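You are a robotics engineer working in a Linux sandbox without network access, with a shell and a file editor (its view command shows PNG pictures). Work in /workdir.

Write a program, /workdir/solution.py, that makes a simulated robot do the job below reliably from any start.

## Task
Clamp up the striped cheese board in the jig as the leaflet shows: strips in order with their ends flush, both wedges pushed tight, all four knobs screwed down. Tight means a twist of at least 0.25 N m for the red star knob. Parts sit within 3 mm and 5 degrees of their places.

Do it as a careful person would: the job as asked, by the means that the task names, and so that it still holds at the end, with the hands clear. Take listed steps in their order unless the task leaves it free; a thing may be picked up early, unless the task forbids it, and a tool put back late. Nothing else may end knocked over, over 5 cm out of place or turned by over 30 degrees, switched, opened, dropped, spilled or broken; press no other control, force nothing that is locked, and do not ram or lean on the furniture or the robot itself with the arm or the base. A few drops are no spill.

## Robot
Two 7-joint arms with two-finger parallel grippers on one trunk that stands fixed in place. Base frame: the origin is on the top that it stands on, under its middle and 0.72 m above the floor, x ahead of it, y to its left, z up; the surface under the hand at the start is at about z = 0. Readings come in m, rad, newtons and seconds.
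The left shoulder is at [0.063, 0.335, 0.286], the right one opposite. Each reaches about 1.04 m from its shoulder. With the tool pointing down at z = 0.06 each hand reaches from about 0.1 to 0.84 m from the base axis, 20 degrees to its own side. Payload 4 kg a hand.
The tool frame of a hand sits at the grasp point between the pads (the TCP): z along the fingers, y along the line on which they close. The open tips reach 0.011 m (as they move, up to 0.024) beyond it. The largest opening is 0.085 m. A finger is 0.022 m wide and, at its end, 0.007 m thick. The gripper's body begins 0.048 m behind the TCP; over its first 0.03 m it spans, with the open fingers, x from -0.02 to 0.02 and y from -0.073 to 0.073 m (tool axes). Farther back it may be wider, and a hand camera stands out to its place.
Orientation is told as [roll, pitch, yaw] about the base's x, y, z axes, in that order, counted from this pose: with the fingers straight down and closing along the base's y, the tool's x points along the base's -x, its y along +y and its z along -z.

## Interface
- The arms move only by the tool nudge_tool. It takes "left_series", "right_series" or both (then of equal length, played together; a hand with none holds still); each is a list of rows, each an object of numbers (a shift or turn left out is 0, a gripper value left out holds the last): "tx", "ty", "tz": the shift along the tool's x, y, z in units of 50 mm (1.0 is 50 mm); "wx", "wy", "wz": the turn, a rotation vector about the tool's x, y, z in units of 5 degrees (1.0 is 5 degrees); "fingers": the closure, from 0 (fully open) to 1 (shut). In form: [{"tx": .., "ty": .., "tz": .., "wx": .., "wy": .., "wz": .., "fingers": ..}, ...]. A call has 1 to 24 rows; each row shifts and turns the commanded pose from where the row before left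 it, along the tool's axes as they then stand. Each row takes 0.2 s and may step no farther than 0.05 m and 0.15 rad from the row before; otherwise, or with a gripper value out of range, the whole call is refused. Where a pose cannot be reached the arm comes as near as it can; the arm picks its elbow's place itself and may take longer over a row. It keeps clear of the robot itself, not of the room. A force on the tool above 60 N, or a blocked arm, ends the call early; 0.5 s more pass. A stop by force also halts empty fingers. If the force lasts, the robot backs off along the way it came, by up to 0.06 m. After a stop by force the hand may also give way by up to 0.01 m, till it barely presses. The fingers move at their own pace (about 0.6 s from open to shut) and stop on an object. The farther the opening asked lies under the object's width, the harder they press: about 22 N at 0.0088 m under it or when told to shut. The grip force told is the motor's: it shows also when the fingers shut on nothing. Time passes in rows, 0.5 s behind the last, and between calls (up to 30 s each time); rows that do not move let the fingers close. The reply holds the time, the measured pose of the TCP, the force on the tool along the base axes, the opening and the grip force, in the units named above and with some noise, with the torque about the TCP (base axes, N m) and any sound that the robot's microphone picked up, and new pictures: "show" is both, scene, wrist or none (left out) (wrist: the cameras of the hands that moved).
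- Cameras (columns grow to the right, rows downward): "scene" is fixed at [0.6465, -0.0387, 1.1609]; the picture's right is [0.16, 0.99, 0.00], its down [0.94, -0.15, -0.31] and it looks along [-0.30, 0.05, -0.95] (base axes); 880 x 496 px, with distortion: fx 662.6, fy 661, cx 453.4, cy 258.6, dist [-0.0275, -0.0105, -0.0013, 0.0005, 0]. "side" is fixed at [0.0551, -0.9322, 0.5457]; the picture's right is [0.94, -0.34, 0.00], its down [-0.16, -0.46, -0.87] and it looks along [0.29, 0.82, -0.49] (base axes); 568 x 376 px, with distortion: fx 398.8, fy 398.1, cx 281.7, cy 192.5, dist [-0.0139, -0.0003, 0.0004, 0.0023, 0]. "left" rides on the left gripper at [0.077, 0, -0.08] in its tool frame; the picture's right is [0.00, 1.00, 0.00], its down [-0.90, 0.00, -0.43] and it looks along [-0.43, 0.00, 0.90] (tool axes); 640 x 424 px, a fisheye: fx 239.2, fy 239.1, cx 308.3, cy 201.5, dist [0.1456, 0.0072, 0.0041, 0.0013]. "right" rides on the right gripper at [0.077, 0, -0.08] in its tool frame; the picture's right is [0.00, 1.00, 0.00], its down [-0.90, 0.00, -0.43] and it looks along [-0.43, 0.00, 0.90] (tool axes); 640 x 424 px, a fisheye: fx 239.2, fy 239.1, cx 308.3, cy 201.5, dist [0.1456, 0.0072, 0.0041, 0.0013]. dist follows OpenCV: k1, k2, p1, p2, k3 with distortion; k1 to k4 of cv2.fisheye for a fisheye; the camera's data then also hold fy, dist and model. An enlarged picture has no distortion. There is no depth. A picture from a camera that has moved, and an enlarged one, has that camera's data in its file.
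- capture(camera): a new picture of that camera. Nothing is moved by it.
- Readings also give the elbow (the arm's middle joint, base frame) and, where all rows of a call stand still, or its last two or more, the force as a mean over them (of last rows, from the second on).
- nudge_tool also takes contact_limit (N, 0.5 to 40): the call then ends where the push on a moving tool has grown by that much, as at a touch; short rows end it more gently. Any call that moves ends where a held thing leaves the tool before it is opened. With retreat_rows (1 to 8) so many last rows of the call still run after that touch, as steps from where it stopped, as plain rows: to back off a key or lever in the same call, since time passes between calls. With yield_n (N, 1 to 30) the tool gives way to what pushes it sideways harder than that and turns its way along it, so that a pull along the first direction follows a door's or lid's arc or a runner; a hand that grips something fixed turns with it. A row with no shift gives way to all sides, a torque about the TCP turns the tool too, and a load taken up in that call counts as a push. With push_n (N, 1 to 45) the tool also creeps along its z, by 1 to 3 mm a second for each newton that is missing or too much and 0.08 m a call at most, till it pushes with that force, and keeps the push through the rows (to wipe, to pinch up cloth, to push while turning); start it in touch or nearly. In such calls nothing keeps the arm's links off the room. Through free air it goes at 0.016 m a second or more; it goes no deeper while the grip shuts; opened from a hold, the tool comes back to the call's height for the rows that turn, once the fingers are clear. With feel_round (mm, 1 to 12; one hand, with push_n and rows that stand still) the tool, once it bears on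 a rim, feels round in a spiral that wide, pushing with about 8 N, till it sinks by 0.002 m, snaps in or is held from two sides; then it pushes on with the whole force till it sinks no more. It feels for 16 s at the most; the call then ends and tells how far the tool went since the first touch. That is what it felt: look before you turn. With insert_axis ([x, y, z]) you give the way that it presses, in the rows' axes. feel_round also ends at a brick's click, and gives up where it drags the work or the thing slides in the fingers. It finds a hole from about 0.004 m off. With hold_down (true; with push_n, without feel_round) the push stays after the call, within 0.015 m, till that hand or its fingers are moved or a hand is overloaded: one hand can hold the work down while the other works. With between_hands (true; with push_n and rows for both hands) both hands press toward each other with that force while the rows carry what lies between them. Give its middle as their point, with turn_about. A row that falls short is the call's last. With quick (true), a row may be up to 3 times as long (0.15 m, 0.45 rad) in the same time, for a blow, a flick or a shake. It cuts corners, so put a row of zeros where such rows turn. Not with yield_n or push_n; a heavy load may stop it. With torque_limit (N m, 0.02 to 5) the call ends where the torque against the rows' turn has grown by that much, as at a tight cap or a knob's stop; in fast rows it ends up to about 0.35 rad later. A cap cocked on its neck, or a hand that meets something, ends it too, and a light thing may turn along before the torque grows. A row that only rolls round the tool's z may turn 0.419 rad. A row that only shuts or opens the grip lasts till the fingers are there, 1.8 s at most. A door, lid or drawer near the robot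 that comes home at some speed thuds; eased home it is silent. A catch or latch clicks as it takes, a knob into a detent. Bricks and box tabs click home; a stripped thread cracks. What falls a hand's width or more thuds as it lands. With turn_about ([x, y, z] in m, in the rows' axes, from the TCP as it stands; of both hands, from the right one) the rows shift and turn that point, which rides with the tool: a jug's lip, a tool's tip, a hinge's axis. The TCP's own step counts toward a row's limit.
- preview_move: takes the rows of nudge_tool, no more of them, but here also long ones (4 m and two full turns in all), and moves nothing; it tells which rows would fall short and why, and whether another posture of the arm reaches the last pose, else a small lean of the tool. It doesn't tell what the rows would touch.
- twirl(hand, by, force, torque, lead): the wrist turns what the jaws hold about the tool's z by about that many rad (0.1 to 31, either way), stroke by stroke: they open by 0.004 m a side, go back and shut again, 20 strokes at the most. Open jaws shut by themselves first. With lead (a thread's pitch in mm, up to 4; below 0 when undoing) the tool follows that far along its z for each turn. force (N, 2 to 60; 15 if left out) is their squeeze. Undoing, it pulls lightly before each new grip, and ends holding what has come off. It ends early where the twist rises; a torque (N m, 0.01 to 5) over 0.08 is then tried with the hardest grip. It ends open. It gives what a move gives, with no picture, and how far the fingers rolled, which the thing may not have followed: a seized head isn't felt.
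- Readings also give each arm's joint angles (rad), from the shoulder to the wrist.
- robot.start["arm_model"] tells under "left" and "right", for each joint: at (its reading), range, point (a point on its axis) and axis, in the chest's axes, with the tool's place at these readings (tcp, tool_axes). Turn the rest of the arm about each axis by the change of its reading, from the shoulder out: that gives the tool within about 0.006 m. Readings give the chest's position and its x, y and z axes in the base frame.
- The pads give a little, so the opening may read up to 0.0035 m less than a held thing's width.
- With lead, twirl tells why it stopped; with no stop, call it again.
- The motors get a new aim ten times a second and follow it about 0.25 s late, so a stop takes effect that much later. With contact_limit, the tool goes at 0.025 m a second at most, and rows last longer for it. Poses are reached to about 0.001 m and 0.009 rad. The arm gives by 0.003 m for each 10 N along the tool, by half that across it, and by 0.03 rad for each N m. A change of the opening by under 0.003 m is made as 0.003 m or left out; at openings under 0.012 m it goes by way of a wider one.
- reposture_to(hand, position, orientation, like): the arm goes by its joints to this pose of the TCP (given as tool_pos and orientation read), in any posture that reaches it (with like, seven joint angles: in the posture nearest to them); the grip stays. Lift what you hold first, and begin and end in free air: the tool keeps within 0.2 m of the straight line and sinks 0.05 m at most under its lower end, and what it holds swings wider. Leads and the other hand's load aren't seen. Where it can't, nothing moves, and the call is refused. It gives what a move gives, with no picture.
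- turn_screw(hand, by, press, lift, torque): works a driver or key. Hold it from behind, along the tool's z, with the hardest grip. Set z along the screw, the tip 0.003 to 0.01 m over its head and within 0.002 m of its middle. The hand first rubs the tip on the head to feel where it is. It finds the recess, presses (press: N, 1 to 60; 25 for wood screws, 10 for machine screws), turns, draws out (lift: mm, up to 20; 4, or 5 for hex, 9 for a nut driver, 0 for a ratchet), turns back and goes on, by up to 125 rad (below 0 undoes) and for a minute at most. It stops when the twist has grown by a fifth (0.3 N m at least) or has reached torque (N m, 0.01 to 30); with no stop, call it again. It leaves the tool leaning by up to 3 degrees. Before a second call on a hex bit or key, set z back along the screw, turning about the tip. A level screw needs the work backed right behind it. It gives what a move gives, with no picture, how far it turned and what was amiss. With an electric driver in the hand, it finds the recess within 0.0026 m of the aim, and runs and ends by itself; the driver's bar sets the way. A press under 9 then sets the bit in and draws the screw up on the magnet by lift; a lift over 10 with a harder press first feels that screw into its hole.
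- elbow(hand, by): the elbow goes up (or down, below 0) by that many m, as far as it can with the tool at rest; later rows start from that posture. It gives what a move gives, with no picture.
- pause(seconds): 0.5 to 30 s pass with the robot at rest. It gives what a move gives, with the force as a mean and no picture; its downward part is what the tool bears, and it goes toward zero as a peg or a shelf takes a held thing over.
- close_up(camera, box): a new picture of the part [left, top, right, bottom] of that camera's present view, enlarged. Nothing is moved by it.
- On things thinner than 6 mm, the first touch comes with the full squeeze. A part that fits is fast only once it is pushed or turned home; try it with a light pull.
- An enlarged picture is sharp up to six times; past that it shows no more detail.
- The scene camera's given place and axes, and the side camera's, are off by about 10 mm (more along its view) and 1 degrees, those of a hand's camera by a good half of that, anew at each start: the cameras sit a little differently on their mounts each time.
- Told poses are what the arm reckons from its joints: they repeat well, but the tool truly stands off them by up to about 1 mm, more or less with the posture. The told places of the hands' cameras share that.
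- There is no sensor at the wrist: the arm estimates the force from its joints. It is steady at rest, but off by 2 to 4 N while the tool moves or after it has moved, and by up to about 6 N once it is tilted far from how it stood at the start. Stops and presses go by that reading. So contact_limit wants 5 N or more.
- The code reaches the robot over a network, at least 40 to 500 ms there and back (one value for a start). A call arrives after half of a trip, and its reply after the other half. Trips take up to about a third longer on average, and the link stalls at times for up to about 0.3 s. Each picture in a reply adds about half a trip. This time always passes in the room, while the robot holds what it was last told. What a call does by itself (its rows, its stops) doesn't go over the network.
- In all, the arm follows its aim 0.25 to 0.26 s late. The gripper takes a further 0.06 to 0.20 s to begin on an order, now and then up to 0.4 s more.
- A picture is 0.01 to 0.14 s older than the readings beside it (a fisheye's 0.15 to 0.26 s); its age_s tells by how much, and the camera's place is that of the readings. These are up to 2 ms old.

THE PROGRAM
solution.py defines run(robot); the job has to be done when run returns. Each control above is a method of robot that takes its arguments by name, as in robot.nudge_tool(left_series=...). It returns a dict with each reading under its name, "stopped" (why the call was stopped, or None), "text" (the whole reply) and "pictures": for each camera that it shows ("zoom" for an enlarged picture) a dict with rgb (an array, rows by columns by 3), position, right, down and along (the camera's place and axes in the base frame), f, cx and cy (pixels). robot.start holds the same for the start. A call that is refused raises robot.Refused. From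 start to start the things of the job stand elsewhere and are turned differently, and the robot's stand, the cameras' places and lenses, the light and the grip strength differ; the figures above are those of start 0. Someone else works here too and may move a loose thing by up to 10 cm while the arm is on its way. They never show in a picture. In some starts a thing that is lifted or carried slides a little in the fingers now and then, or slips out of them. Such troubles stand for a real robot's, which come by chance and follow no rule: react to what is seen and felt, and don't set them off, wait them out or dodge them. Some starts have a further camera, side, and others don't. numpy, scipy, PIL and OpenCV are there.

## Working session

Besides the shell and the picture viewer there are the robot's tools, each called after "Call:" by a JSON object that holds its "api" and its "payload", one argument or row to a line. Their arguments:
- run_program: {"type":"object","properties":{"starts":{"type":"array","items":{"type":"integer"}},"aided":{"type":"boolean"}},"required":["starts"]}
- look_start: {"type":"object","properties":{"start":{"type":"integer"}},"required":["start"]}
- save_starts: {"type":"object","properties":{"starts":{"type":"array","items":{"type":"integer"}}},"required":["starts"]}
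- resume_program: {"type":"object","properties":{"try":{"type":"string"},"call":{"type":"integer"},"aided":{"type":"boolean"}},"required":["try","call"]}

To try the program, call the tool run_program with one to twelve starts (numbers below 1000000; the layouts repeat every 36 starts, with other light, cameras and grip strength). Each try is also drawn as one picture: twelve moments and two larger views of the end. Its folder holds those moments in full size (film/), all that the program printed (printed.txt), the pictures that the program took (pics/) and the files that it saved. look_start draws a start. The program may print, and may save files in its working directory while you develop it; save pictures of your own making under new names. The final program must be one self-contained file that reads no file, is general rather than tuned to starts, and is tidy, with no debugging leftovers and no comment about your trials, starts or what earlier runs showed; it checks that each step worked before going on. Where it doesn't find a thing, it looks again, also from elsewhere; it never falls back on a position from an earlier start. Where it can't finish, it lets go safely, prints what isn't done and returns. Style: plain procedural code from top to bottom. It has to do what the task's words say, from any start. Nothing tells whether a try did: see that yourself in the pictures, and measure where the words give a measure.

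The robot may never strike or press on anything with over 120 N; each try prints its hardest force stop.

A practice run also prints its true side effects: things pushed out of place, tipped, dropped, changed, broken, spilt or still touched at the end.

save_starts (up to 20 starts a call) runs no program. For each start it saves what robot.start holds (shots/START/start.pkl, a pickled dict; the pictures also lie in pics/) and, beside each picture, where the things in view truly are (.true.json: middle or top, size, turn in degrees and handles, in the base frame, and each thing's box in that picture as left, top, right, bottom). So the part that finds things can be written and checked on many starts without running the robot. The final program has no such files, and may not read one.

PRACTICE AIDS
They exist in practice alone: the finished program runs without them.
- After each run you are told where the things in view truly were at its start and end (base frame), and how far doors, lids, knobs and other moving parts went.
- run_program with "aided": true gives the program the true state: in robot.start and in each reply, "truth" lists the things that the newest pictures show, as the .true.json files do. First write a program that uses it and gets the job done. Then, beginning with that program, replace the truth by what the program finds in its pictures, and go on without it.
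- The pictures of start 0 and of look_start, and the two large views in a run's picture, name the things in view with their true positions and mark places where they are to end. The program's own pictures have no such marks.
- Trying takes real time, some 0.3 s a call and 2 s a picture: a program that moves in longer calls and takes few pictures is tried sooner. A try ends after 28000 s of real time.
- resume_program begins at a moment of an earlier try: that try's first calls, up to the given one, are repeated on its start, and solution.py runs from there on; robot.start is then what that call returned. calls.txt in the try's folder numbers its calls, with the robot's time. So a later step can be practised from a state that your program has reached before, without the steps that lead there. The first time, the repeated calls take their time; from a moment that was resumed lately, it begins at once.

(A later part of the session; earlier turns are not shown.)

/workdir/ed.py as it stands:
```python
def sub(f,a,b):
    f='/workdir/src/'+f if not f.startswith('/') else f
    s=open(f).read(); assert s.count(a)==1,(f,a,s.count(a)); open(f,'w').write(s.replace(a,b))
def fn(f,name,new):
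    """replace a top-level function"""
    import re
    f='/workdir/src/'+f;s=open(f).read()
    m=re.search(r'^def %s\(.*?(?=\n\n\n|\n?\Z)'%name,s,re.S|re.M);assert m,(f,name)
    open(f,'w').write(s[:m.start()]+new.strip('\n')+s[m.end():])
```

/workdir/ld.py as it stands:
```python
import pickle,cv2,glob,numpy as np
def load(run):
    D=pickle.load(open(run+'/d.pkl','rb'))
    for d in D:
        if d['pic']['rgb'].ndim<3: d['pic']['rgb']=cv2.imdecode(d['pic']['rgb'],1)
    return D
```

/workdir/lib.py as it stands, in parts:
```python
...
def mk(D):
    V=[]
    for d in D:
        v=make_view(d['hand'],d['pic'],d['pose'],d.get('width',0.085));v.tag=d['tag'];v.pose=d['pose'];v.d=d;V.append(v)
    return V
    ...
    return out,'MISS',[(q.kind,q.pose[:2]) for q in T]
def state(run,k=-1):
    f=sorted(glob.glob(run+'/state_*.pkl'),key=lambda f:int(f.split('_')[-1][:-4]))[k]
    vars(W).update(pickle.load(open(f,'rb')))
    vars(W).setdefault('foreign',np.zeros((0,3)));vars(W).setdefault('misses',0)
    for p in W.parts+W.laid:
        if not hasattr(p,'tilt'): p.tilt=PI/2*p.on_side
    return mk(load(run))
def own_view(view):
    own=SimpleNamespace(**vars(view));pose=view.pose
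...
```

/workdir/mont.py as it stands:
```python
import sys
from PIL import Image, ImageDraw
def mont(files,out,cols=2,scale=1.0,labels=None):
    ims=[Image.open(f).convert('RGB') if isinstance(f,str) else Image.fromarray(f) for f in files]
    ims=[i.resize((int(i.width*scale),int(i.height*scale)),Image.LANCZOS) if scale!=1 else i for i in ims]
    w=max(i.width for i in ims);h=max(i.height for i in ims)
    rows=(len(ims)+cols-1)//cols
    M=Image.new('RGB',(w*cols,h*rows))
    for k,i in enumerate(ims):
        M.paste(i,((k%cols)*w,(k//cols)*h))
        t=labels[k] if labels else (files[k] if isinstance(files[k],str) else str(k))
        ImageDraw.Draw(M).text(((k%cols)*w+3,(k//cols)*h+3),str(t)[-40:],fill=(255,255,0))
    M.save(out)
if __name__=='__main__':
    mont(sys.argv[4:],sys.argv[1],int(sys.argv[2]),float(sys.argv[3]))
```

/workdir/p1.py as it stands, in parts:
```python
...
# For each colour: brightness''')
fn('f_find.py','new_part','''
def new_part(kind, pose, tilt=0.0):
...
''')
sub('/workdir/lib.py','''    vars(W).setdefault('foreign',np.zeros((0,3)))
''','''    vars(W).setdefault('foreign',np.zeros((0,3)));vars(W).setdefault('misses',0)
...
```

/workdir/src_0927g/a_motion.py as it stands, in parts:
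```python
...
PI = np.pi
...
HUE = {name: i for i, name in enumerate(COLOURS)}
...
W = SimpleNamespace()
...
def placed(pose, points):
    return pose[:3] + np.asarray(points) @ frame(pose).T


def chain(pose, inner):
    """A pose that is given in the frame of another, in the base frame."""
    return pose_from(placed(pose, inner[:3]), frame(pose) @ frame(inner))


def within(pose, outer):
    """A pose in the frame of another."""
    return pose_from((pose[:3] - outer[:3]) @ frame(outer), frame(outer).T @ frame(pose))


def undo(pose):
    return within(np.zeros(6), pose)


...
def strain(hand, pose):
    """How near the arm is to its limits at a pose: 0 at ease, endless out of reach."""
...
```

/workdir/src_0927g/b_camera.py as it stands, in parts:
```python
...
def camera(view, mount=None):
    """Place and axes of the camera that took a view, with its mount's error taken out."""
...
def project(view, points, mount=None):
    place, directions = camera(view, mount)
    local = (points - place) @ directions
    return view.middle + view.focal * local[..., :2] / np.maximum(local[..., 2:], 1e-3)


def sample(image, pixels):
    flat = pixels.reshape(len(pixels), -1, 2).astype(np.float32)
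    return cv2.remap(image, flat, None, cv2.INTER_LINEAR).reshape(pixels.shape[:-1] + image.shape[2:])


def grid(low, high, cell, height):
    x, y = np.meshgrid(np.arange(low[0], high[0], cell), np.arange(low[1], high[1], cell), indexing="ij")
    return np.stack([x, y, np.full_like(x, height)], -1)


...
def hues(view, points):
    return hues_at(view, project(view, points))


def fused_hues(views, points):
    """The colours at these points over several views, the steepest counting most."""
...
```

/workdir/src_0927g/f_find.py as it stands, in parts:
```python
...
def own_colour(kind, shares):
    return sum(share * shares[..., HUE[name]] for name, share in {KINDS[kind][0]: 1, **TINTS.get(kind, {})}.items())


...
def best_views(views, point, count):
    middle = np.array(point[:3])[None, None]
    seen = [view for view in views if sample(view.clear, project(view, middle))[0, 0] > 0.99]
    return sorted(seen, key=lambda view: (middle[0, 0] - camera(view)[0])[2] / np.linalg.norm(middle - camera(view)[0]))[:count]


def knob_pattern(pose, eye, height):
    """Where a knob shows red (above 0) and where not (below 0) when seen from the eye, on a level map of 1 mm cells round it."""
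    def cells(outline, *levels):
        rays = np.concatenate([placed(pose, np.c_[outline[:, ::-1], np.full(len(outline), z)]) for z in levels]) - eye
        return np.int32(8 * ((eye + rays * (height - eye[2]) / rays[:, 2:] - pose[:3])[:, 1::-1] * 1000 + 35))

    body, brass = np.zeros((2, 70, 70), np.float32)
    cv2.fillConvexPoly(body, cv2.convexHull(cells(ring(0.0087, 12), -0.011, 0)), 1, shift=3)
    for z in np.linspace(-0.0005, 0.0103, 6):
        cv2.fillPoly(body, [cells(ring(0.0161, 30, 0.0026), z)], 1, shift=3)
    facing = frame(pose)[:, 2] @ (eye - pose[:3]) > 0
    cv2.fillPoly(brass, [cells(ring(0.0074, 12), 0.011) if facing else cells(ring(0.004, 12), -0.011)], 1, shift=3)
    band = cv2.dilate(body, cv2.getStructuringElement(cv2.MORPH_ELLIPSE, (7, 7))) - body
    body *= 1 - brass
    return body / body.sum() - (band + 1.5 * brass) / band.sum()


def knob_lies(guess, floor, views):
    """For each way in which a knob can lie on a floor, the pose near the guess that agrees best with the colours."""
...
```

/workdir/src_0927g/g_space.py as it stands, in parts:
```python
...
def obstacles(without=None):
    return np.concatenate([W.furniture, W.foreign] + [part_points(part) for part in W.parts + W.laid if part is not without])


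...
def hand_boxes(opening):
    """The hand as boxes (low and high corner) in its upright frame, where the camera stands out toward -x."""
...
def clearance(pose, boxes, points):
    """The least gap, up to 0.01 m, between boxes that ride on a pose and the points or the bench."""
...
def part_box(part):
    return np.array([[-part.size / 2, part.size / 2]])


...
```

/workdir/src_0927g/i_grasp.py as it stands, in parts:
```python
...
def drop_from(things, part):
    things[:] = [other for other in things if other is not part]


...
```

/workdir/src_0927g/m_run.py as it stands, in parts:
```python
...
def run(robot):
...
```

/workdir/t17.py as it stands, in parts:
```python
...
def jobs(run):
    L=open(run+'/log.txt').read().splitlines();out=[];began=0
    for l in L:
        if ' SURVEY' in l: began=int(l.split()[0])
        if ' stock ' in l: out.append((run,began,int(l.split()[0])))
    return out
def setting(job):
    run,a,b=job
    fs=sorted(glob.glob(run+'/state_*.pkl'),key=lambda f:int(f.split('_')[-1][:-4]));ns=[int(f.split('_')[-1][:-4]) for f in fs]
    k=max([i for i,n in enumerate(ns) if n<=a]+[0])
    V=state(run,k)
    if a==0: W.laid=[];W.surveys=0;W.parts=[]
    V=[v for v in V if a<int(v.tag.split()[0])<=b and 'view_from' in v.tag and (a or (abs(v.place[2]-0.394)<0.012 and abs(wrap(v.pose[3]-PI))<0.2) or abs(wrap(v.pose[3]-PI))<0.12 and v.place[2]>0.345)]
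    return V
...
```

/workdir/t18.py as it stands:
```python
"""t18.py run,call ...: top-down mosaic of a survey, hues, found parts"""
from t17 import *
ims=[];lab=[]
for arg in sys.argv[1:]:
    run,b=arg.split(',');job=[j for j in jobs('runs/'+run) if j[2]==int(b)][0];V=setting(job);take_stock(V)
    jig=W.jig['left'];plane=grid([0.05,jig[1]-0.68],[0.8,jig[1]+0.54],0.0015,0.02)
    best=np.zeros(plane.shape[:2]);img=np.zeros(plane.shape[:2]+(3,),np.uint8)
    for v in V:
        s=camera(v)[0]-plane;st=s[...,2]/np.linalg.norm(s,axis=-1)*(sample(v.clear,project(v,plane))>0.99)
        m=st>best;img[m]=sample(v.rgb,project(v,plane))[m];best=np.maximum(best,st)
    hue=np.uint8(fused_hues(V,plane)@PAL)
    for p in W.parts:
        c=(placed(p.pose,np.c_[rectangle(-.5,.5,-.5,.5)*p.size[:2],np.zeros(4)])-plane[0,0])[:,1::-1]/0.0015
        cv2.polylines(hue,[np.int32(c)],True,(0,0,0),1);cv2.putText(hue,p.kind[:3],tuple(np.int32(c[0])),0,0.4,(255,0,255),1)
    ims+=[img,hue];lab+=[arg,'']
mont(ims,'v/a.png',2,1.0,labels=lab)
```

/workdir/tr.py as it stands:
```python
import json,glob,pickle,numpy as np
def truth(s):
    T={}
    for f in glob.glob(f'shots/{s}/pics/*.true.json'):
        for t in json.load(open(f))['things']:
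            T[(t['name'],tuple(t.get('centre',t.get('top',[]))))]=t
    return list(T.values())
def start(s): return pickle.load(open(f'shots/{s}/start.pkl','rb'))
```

View /workdir/v/a.png

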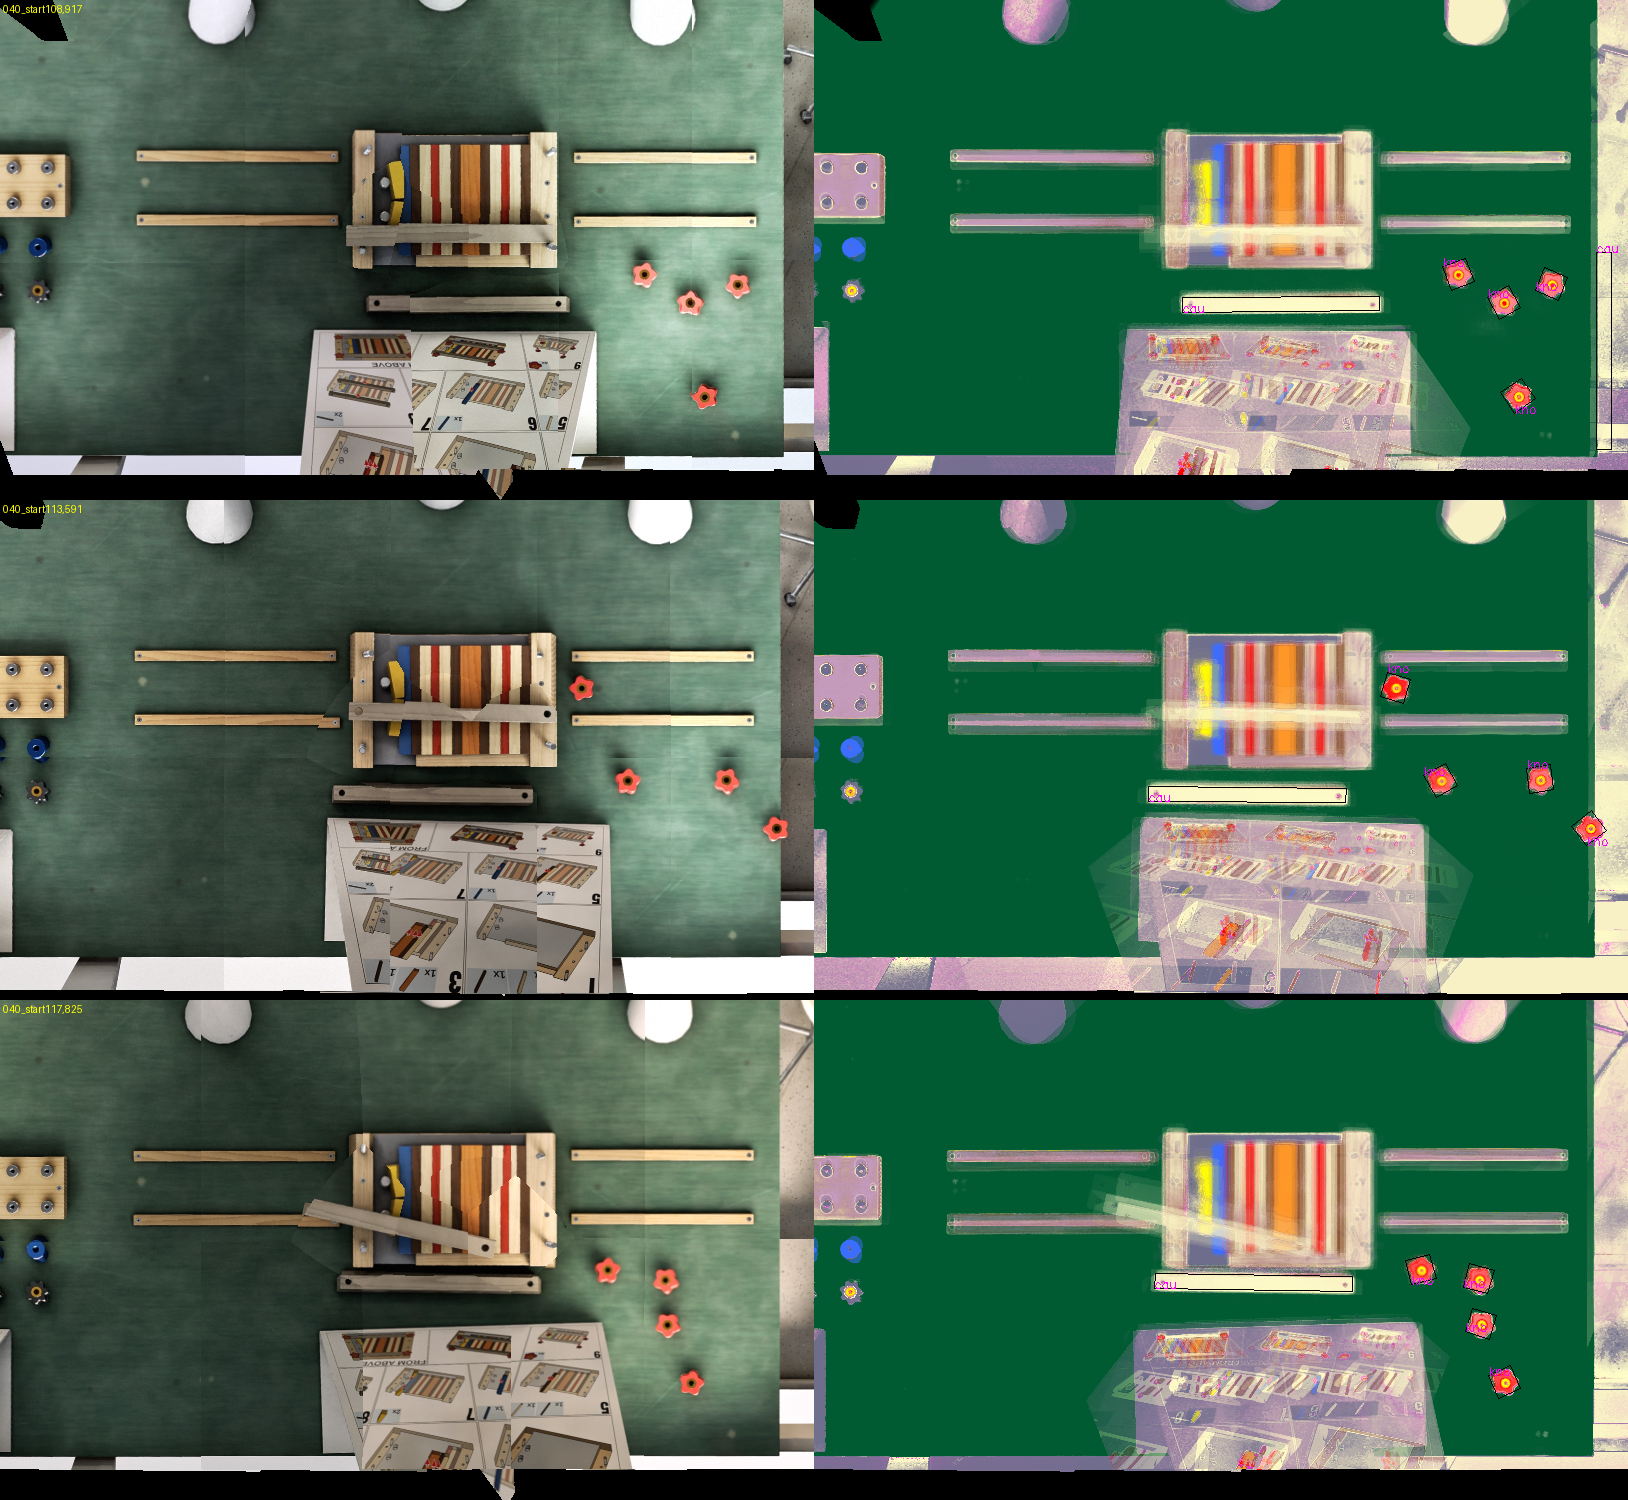

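```bash
cd /workdir; for s in 112; do echo "=== $s"; grep -E "FORCED|LOST|odd|GIVE|BLOCKED|no route|aside|plan|NOT HOME|grip|taken|push h|push N|CHECK" runs/040_start$s/log.txt | awk '/FORCED/{f=1} f' | sed -E "s/\('knob', array\([^)]*\), 0, 0\.[0-9]+\),? ?//g; s/array//g; s/  +/ /g" | grep -vE "CHECKPOINT|grip|plan.*True" | cut -c1-190 | head -90; done
```

```text
=== 112
399 705s FORCED walnut [-0.039 0.157 0.135 -3.05 ]
399 705s LOST walnut [ 0.31 0.176 0.135 -3.049 -0.267 0. ]
437 770s odd [('walnut', ([-0.073, 0.186, 0.013, 0.435, -0. , -0.011]), 1.6, 0.65)] LACK []
437 770s plan left walnut [ 0.276 0.206 0.013 0.436 0. -0.011] hold [ 0.015 0. 0.022 0. -0. 0. ] 0.035 cost 4.12 False
452 820s taken 0.0143 [1.3, 2.9, 4.6]
460 835s FORCED walnut [ 0.053 -0.047 0.18 -2.258]
460 835s LOST walnut [ 0.402 -0.028 0.18 -2.257 -0.002 0. ]
498 897s odd [('walnut', ([ 0.031, -0.038, 0.044, 0.562, -0. , -0.021]), 1.6, 0.57)] LACK []
498 897s plan left walnut [ 0.38 -0.019 0.044 0.563 0. -0.021] hold [ 0. 0. 0.022 0. -0. 0. ] 0.035 cost 3.48 False
512 954s taken 0.014 [0.3, 2.1, 2.8]
586 1068s odd [] LACK []
632 1162s odd [] LACK []
642 1198s FORCED bar [ 0.016 -0.155 0.134 3.081]
642 1198s LOST bar [ 0.365 -0.136 0.134 -3.201 0. 0. ]
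680 1259s odd [] LACK []
690 1294s FORCED bar [-0.001 -0.079 0.135 -3.141]
690 1294s LOST bar [ 0.348 -0.059 0.135 -3.14 -0.002 -0.002]
728 1353s odd [('bar', ([ 0.009, -0.137, 0.085, 0. , -0. , -0.032]), 0, 0.57)] LACK []
779 1464s FORCED wedge [ 0.02 -0.125 0.113 2.989]
779 1464s LOST wedge [ 0.369 -0.106 0.113 -3.293 0. 0. ]
817 1528s odd [('wedge', ([ 0.034, -0.231, 0.017, -2.672, -0. , -0.003]), 1.6, 0.46)] LACK []
817 1528s plan right wedge [ 0.384 -0.212 0.017 3.612 0. -0.003] hold [ 0. 0.005 0.016 -1.571 -0.45 0. ] 0.066 cost 5.12 False
824 1558s aside right [ 0.221 -0.172 0.022 -0.785 1.021 -0. ]
870 1642s odd [] LACK []
935 1776s FORCED caul [-0.066 0.042 0.123 -1.573]
935 1776s LOST caul [ 0.283 0.062 0.123 -1.572 0. 0. ]
973 1839s odd [('caul', ([-0.061, -0.033, 0.049, 1.122, -0. , 0.004]), 0, 0.59)] LACK []
983 1878s FORCED caul [-0.061 0.049 0.128 -1.659]
983 1878s LOST caul [ 0.288 0.069 0.128 -1.658 -0.002 0. ]
1021 1944s odd [('caul', ([-0.06 , -0.032, 0.049, 1.16 , -0. , -0. ]), 0, 0.47)] LACK []
1032 1990s aside left [ 0.19 -0.011 0.034 -4.712 -0. 0. ]
1033 1997s LOST caul [ 0.37 0.026 0.135 -3.566 0.001 0. ]
1072 2060s odd [('caul', ([-0.026, -0.023, 0.059, -3.08 , 0.178, 0.017]), 0, 0.65)] LACK []
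1082 2099s FORCED caul [-0.035 0.018 0.142 -2.193]
1082 2099s LOST caul [ 0.314 0.037 0.142 -2.192 0.075 -0.002]
1120 2158s odd [('caul', ([-0.067, -0.013, 0.052, 0.61 , -0.146, -0.076]), 0, 0.44)] LACK []
1148 2245s FORCED knob [0.066 0.136 0.121 3.141]
1148 2245s LOST knob [ 0.415 0.155 0.121 -3.141 0. -0.003]
1186 2310s odd [('knob', ([ 0.1 , 0.274, 0.013, 2.512, -0. , 0. ]), 0.9, 0.52)] LACK []
1196 2346s FORCED knob [0.071 0.15 0.121 3.045]
1196 2346s LOST knob [ 0.42 0.17 0.121 -3.237 0. -0.002]
1234 2409s odd [('knob', ([ 0.103, 0.285, 0.013, 3.036, -0. , 0. ]), 0.9, 0.49), ] LACK []
1264 2493s FORCED knob [-0.065 -0.116 0.12 1.898]
1264 2493s LOST knob [ 0.284 -0.097 0.12 -4.384 0.002 -0.003]
1302 2552s odd [('knob', ([ 0.104, 0.285, 0.013, 3.14 , -0. , 0. ]), 0.9, 0.62), ('knob', ([-0.127, -0.031, 0.017, -3.03 , -0. , 0. ]), 1.6, 0.39), ] LACK []
1315 2597s aside left [ 0.23 -0.161 0.031 -5.498 -0. 0. ]
1331 2623s FORCED knob [-0.066 -0.136 0.121 1.254]
1331 2623s LOST knob [ 0.283 -0.117 0.121 -5.028 0. -0.002]
1369 2688s odd [('knob', ([ 0.103, 0.285, 0.013, 3.036, -0. , 0. ]), 0.9, 0.52), ] LACK ['knob']
1407 2766s odd [('knob', ([ 0.103, 0.285, 0.013, 3.036, -0. , 0. ]), 0.9, 0.54)] LACK ['knob']
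1445 2845s odd [('knob', ([ 0.104, 0.285, 0.013, 3.14 , -0. , 0. ]), 0.9, 0.6), ('knob', ([-0.127, -0.031, 0.017, -2.997, -0. , 0. ]), 1.6, 0.39), ] LACK []
1455 2886s FORCED knob [-0.066 -0.136 0.122 1.257]
1455 2886s LOST knob [ 0.283 -0.117 0.122 -5.025 0. 0. ]
1493 2954s odd [('knob', ([ 0.103, 0.285, 0.013, 3.036, -0. , 0. ]), 0.9, 0.52)] LACK ['knob']
1531 3031s odd [('knob', ([ 0.103, 0.285, 0.013, 3.036, -0. , 0. ]), 0.9, 0.58)] LACK ['knob']
1569 3110s odd [('knob', ([ 0.104, 0.285, 0.013, 3.14 , -0. , 0. ]), 0.9, 0.58), ('knob', ([-0.126, -0.032, 0.017, -3.036, -0. , 0. ]), 1.6, 0.38)] LACK ['knob']
1569 3110s plan left knob [ 0.453 0.304 0.013 -3.142 0. 0. ] hold [-0. -0.007 0.017 1.571 -0. 0. ] 0.0525 cost 3.39 False
1576 3138s aside left [ 0.484 0.353 0.027 -2.356 0.9 -0. ]
1620 3217s odd [] LACK ['knob']
1630 3253s FORCED knob [-0.051 -0.099 0.135 1.799]
1630 3253s LOST knob [ 0.298 -0.08 0.135 -4.483 -0.002 -0.002]
1668 3317s odd [('knob', ([-0.127, -0.031, 0.017, -3.028, -0. , 0. ]), 1.6, 0.38)] LACK ['knob']
1682 3365s aside right [ 0.212 -0.101 0.032 -0.558 -0.011 0.006]
1709 3430s plan right knob [ 0.222 -0.012 0.017 -3.027 0. 0. ] hold [ 0. 0. 0.015 0. -0. 0. ] 0.038 cost 9.53 False
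1716 3443s aside right [ 0.21 0.039 0.032 -0. -0. 0. ]
1761 3521s odd [('knob', ([-0.132, 0.019, 0.017, -0.839, -0. , 0. ]), 1.6, 0.4)] LACK ['knob']
1761 3521s plan left knob [ 0.217 0.038 0.017 -0.838 0. 0. ] hold [ 0. -0.005 0.014 1.571 -0. 0. ] 0.0475 cost 7.01 False
1764 3547s plan left knob [0.209 0.037 0.017 0. 0. 0. ] hold [ 0. -0.005 0.014 1.571 -0. 0. ] 0.0475 cost 7.12 False
1771 3558s aside left [ 0.174 -0.004 0.031 -3.927 -0. 0. ]
1815 3635s odd [] LACK ['knob']
1853 3712s odd [] LACK ['knob']
1891 3788s odd [] LACK ['knob']
1929 3870s odd [] LACK ['knob']
1967 3947s odd [] LACK ['knob']
2005 4022s odd [] LACK ['knob']
2043 4102s odd [] LACK ['knob']
2081 4178s odd [] LACK ['knob']
2119 4252s odd [] LACK ['knob']
2157 4333s odd [] LACK ['knob']
```

```bash
cd /workdir; cat > t30.py <<'E'
from lib import *
V=state('runs/040_start115',-1)
p=[q for q in W.parts if q.kind=='maple' and q.pose[0]>0.5][0];drop_from(W.parts,p)
hold=np.r_[-0.019,0,0.024,0,-0.15,0];p.grip=undo(hold);W.held['left']=p
W.aim['left']=np.r_[0.525,-0.224,0.114,-6.248,-0.15,0];W.read={'left_gripper_width':0.016}
pts=obstacles();pts=pts[pts[:,2]>0.028]
print(W.leaflet,W.jig)
for d in ([0,0,0],[0,0,0.015],[0,0,0.05],[-0.015,0,0],[-0.05,0,0],[-0.1,0,0],[0,-0.02,0]):
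    pose=W.aim['left']+np.r_[d,0,0,0]
    print(d,strain('left',pose),clearance(pose,hand_boxes(0.016),pts),clearance(chain(pose,p.grip),part_box(p),pts))
E
python t30.py
```

```text
[ 0.545  0.008  0.    -0.003 -1.229 -0.   ] {'left': array([ 0.349,  0.02 ,  0.   , -0.   ,  0.   ,  0.   ]), 'right': array([ 0.347,  0.021,  0.   , -0.001,  0.   ,  0.   ])}
[0, 0, 0] 0.4291741943678984 0.01 0.0073349335867018
[0, 0, 0.015] 0.5483997538834284 0.01 0.007181662465727576
[0, 0, 0.05] 0.8732036524024567 0.01 0.006721849102804878
[-0.015, 0, 0] 0.08238993020862839 0.01 0.006807262871306865
[-0.05, 0, 0] 0 0.01 0.005576031202052018
[-0.1, 0, 0] 0 0.01 0.01
[0, -0.02, 0] inf 0.01 0.01
```

```bash
cd /workdir; cat > t31.py <<'E'
from t17 import *
from multiprocessing import Pool
cv2.setNumThreads(1)
def one(run):
    V=setting(jobs(run)[0]);jig=W.jig['left']
    g=grid([-0.3,-0.8],[0.5,0.65],0.004,0.0);m=fused_hues(V,placed(jig,g))[...,HUE['mat']]>0.6
    ys=g[0,:,1][m[40:150].mean(0)>0.5];xs=g[:,0,0][m[:,(g[0,:,1]>0.28)&(g[0,:,1]<0.48)].mean(1)>0.5]
    print(run[5:],jig[[0,1,3]],'y',ys.min().round(3),ys.max().round(3),'x',xs.min().round(3),xs.max().round(3),'leaflet',within(W.leaflet,jig)[[0,1,3]],flush=True)
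Pool(2).map(one,sorted(glob.glob('runs/03[89]_*'))[::2]+['runs/039_start69','runs/039_start71','runs/040_start108'],1)
E
python t31.py
```

```text
038_start50 [0.348 0.07  0.   ] y -0.764 0.492 x -0.3 0.396 leaflet [ 0.196 -0.002  0.003]
038_start48 [0.351 0.42  0.001] y -0.768 0.492 x -0.3 0.396 leaflet [ 0.197  0.002 -0.001]
038_start52 [ 0.347  0.069 -0.003] y -0.764 0.492 x -0.3 0.392 leaflet [ 0.196  0.002 -0.   ]
038_start54 [ 0.348  0.019 -0.001] y -0.764 0.492 x -0.3 0.396 leaflet [ 0.192 -0.006 -0.026]
038_start56 [0.349 0.02  0.001] y -0.764 0.492 x -0.3 0.392 leaflet [ 0.196 -0.007  0.001]
038_start58 [0.348 0.021 0.   ] y -0.768 0.492 x -0.3 0.392 leaflet [ 0.195 -0.009 -0.023]
039_start60 [0.349 0.02  0.   ] y -0.764 0.492 x -0.3 0.392 leaflet [ 0.19   0.006 -0.047]
039_start62 [0.348 0.021 0.001] y -0.764 0.492 x -0.3 0.392 leaflet [ 0.196 -0.007 -0.004]
039_start64 [0.349 0.02  0.   ] y -0.764 0.492 x -0.3 0.392 leaflet [ 0.196 -0.006 -0.001]
039_start66 [ 0.348  0.02  -0.   ] y -0.764 0.492 x -0.3 0.392 leaflet [0.179 0.004 0.041]
039_start68 [0.349 0.02  0.002] y -0.764 0.496 x -0.3 0.392 leaflet [ 0.196  0.006 -0.008]
039_start69 [ 0.348  0.07  -0.   ] y -0.76 0.492 x -0.3 0.392 leaflet [0.186 0.016 0.012]
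039_start70 [ 0.348  0.52  -0.001] y -0.764 0.492 x -0.3 0.396 leaflet [ 0.197 -0.006  0.002]
039_start71 [0.348 0.021 0.   ] y -0.764 0.492 x -0.3 0.392 leaflet [0.197 0.002 0.   ]
040_start108 [0.349 0.02  0.002] y -0.764 0.496 x -0.3 0.392 leaflet [ 0.196 -0.006 -0.   ]
```

```bash
cd /workdir; grep -E "^(1815|1853) " runs/040_start112/log.txt | cut -c1-170 | head -40; python t18.py 040_start112,1369 040_start112,1853 >/dev/null
```

```text
1815 3635s space knob [-0.182 -0.022  0.014 -0.012 -0.423  0.   ] 0.26
1815 3635s space knob [-0.161 -0.021  0.053  3.033  0.013  0.   ] 0.02
1815 3635s   -> [-0.192 -0.028  0.008  0.934 -0.037  0.024] 0 0.15
1815 3635s stock 0 of 0 min 9 []
1815 3635s odd [] LACK ['knob']
1815 3635s == CHECKPOINT 18 real 4778 [-0.04 -0.05]
1815 3635s SURVEY
1853 3712s space knob [-0.177 -0.022  0.018 -0.161 -0.414  0.   ] 0.28
1853 3712s space knob [-0.156 -0.02   0.056  2.872  0.014  0.   ] 0.04
1853 3712s   -> [-0.192 -0.009  0.011  0.694  0.015  0.003] 0 0.09
1853 3712s stock 0 of 1 min 9 []
1853 3712s odd [] LACK ['knob']
1853 3712s == CHECKPOINT 18 real 4867 [-0.   -0.03]
1853 3712s SURVEYbash: 10348 Killed                     python t18.py 040_start112,1369 040_start112,1853 > /dev/null
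```

View /workdir/v/a.png

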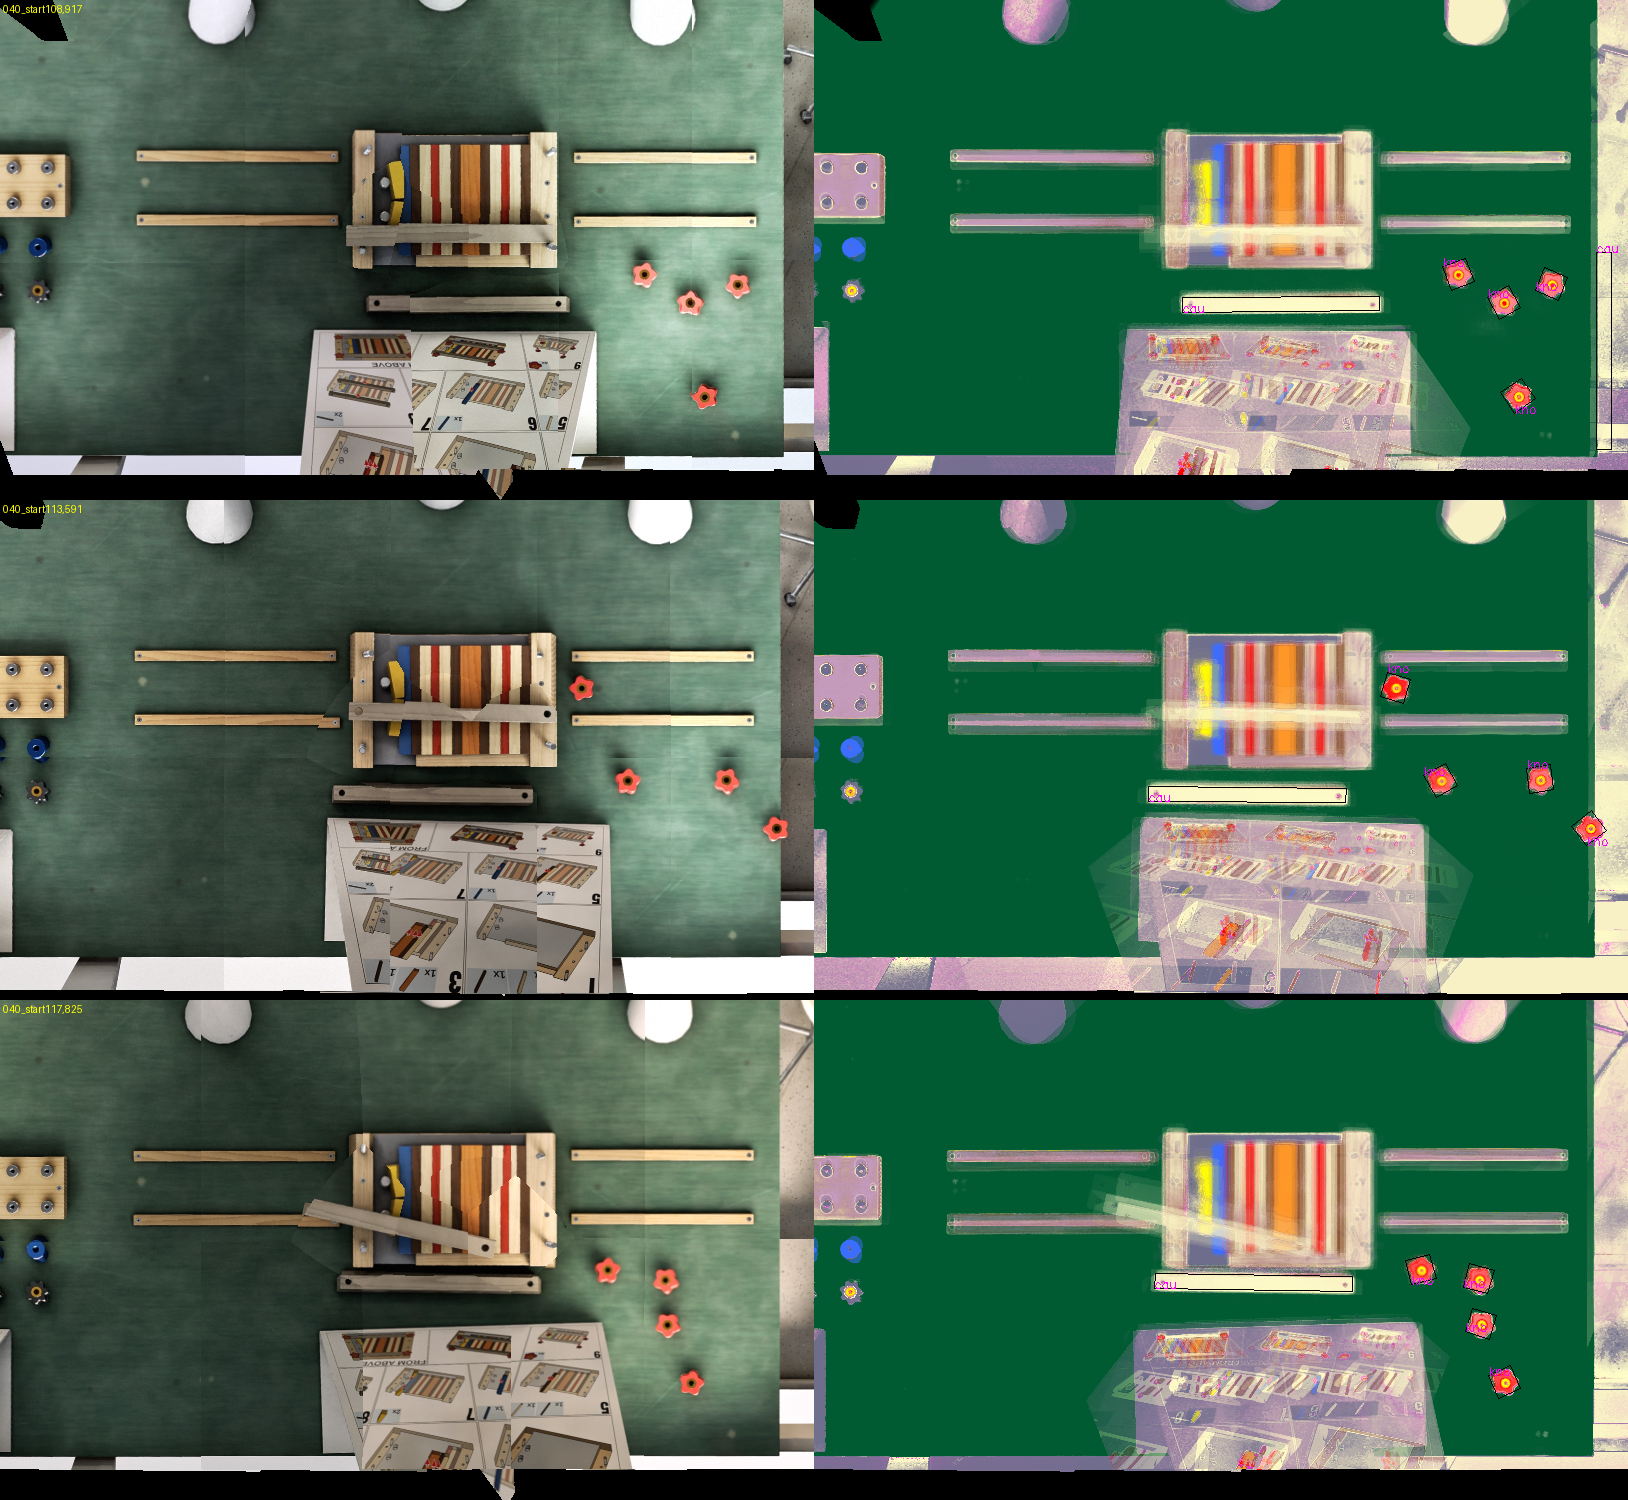

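```bash
cd /workdir; cat ld.py; python - <<'E'
from ed import *
sub('/workdir/lib.py','def state(run,k=-1):','def state(run,k=-1,lo=-1,hi=1e9):')
sub('/workdir/lib.py','''    return mk(load(run))
def own''','''    D=[d for d in pickle.load(open(run+'/d.pkl','rb')) if lo<int(d['tag'].split()[0])<=hi]
    for d in D: d['pic']['rgb']=cv2.imdecode(d['pic']['rgb'],1)
    return mk(D)
def own''')
sub('/workdir/t17.py','V=state(run,k)','V=state(run,k,a,b)')
E
python t18.py 040_start112,1369 040_start112,1853 >/dev/null; ls -la v/a.png
```

```text
import pickle,cv2,glob,numpy as np
def load(run):
    D=pickle.load(open(run+'/d.pkl','rb'))
    for d in D:
        if d['pic']['rgb'].ndim<3: d['pic']['rgb']=cv2.imdecode(d['pic']['rgb'],1)
    return D
-rw-r--r-- 1 agent agent 1686660 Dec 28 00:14 v/a.png
```

View /workdir/v/a.png

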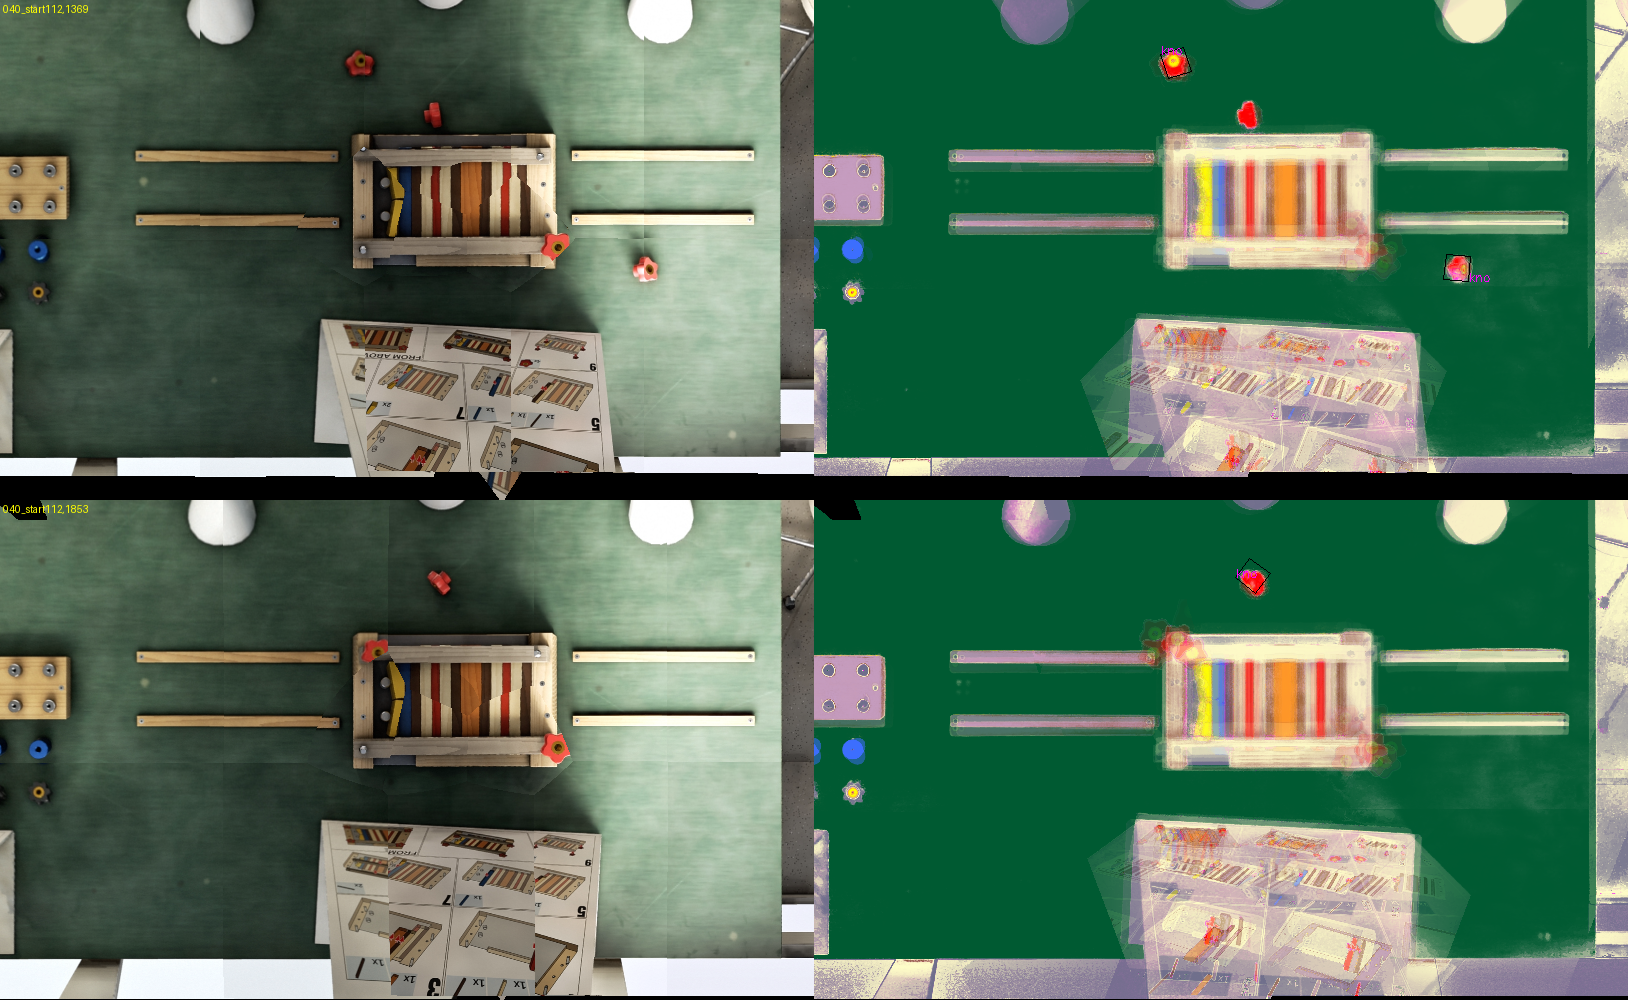

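```bash
cd /workdir; cat > t32.py <<'E'
from t17 import *
for run,b,xy in [('040_start112',1369,(0.222,-0.012)),('040_start112',1407,(0.222,-0.012)),('040_start112',1445,(0.222,-0.012)),('040_start112',1815,(0.172,-0.003)),('040_start112',1853,(0.172,-0.003)),('040_start112',1891,(0.172,-0.003))]:
    job=[j for j in jobs('runs/'+run) if j[2]==b][0];V=setting(job)
    g=np.r_[xy,0.011,0,0,0];best=best_views(V,g,4)
    L=knob_lies(g,0,best);print(b,len(V),[round(float(p.score),2) for p in L.values()],L[PI/2].pose,[round(float(knob_lies(g,0,[v])[PI/2].score),2) for v in best])
    if b==1369:
        plane=grid(g[:2]-0.05,g[:2]+0.0495,0.001,0.014);ims=[]
        for v in best:
            pat=np.zeros((100,100));P=knob_pattern(L[PI/2].pose*[1,1,1,1,0,0]+[0,0,0,0,0,PI/2],camera(v)[0],0.014);o=np.int32(np.rint((L[PI/2].pose[:2]-g[:2])*1000))+15;pat[o[0]:o[0]+70,o[1]:o[1]+70]=np.sign(P)
            ims+=[sample(v.rgb,project(v,plane)),np.uint8(np.dstack([own_colour('knob',hues(v,plane))*255,(pat>0)*120,(pat<0)*200]))]
        mont(ims,'v/a.png',4,3.0)
E
python t32.py
```

```text
1369 14 [0.02, 0.31, 0.53, 0.28] [ 0.23  -0.012  0.017 -2.094  0.     0.   ] [0.54, 0.58, 0.6, 0.68]
1407 14 [0.02, 0.3, 0.52, 0.22] [ 0.23  -0.012  0.017 -2.094  0.     0.   ] [0.57, 0.58, 0.6, 0.63]
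1445 14 [0.04, 0.31, 0.53, 0.22] [ 0.23  -0.012  0.017 -2.094  0.     0.   ] [0.58, 0.55, 0.6, 0.62]
1815 14 [-0.09, 0.31, 0.5, 0.27] [ 0.171 -0.003  0.017 -1.676  0.     0.   ] [0.57, 0.71, 0.59, 0.52]
1853 14 [-0.06, 0.37, 0.48, 0.28] [0.171 0.    0.017 0.838 0.    0.   ] [0.56, 0.7, 0.53, 0.62]
1891 14 [-0.05, 0.37, 0.49, 0.3] [ 0.174 -0.003  0.017 -1.885  0.     0.   ] [0.56, 0.69, 0.48, 0.55]
```

View /workdir/v/a.png

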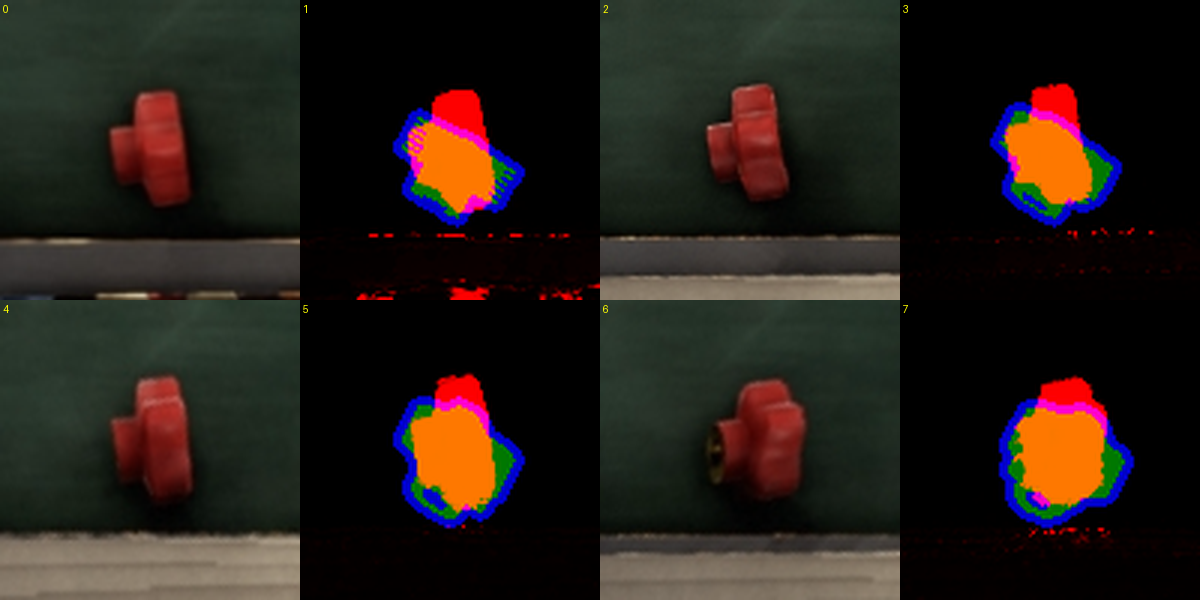

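```bash
cd /workdir; python - <<'E'
from ed import *
sub('f_find.py','for z in np.linspace(-0.0005, 0.0103, 6):','for z in np.linspace(-0.0005, 0.0103, 14):')
E
python t32.py
```

```text
1369 14 [0.02, 0.31, 0.59, 0.28] [ 0.222 -0.012  0.017 -2.932  0.     0.   ] [0.54, 0.65, 0.64, 0.69]
1407 14 [0.02, 0.3, 0.54, 0.22] [ 0.223 -0.012  0.017 -2.932  0.     0.   ] [0.56, 0.6, 0.61, 0.68]
1445 14 [0.04, 0.31, 0.55, 0.22] [ 0.222 -0.012  0.017 -2.932  0.     0.   ] [0.6, 0.55, 0.62, 0.66]
1815 14 [-0.09, 0.3, 0.5, 0.27] [0.171 0.    0.017 0.838 0.    0.   ] [0.57, 0.72, 0.61, 0.53]
1853 14 [-0.06, 0.34, 0.49, 0.28] [ 0.178 -0.006  0.017 -2.304  0.     0.   ] [0.55, 0.71, 0.53, 0.63]
1891 14 [-0.05, 0.36, 0.49, 0.3] [ 0.174 -0.003  0.017 -1.885  0.     0.   ] [0.56, 0.7, 0.51, 0.56]
```

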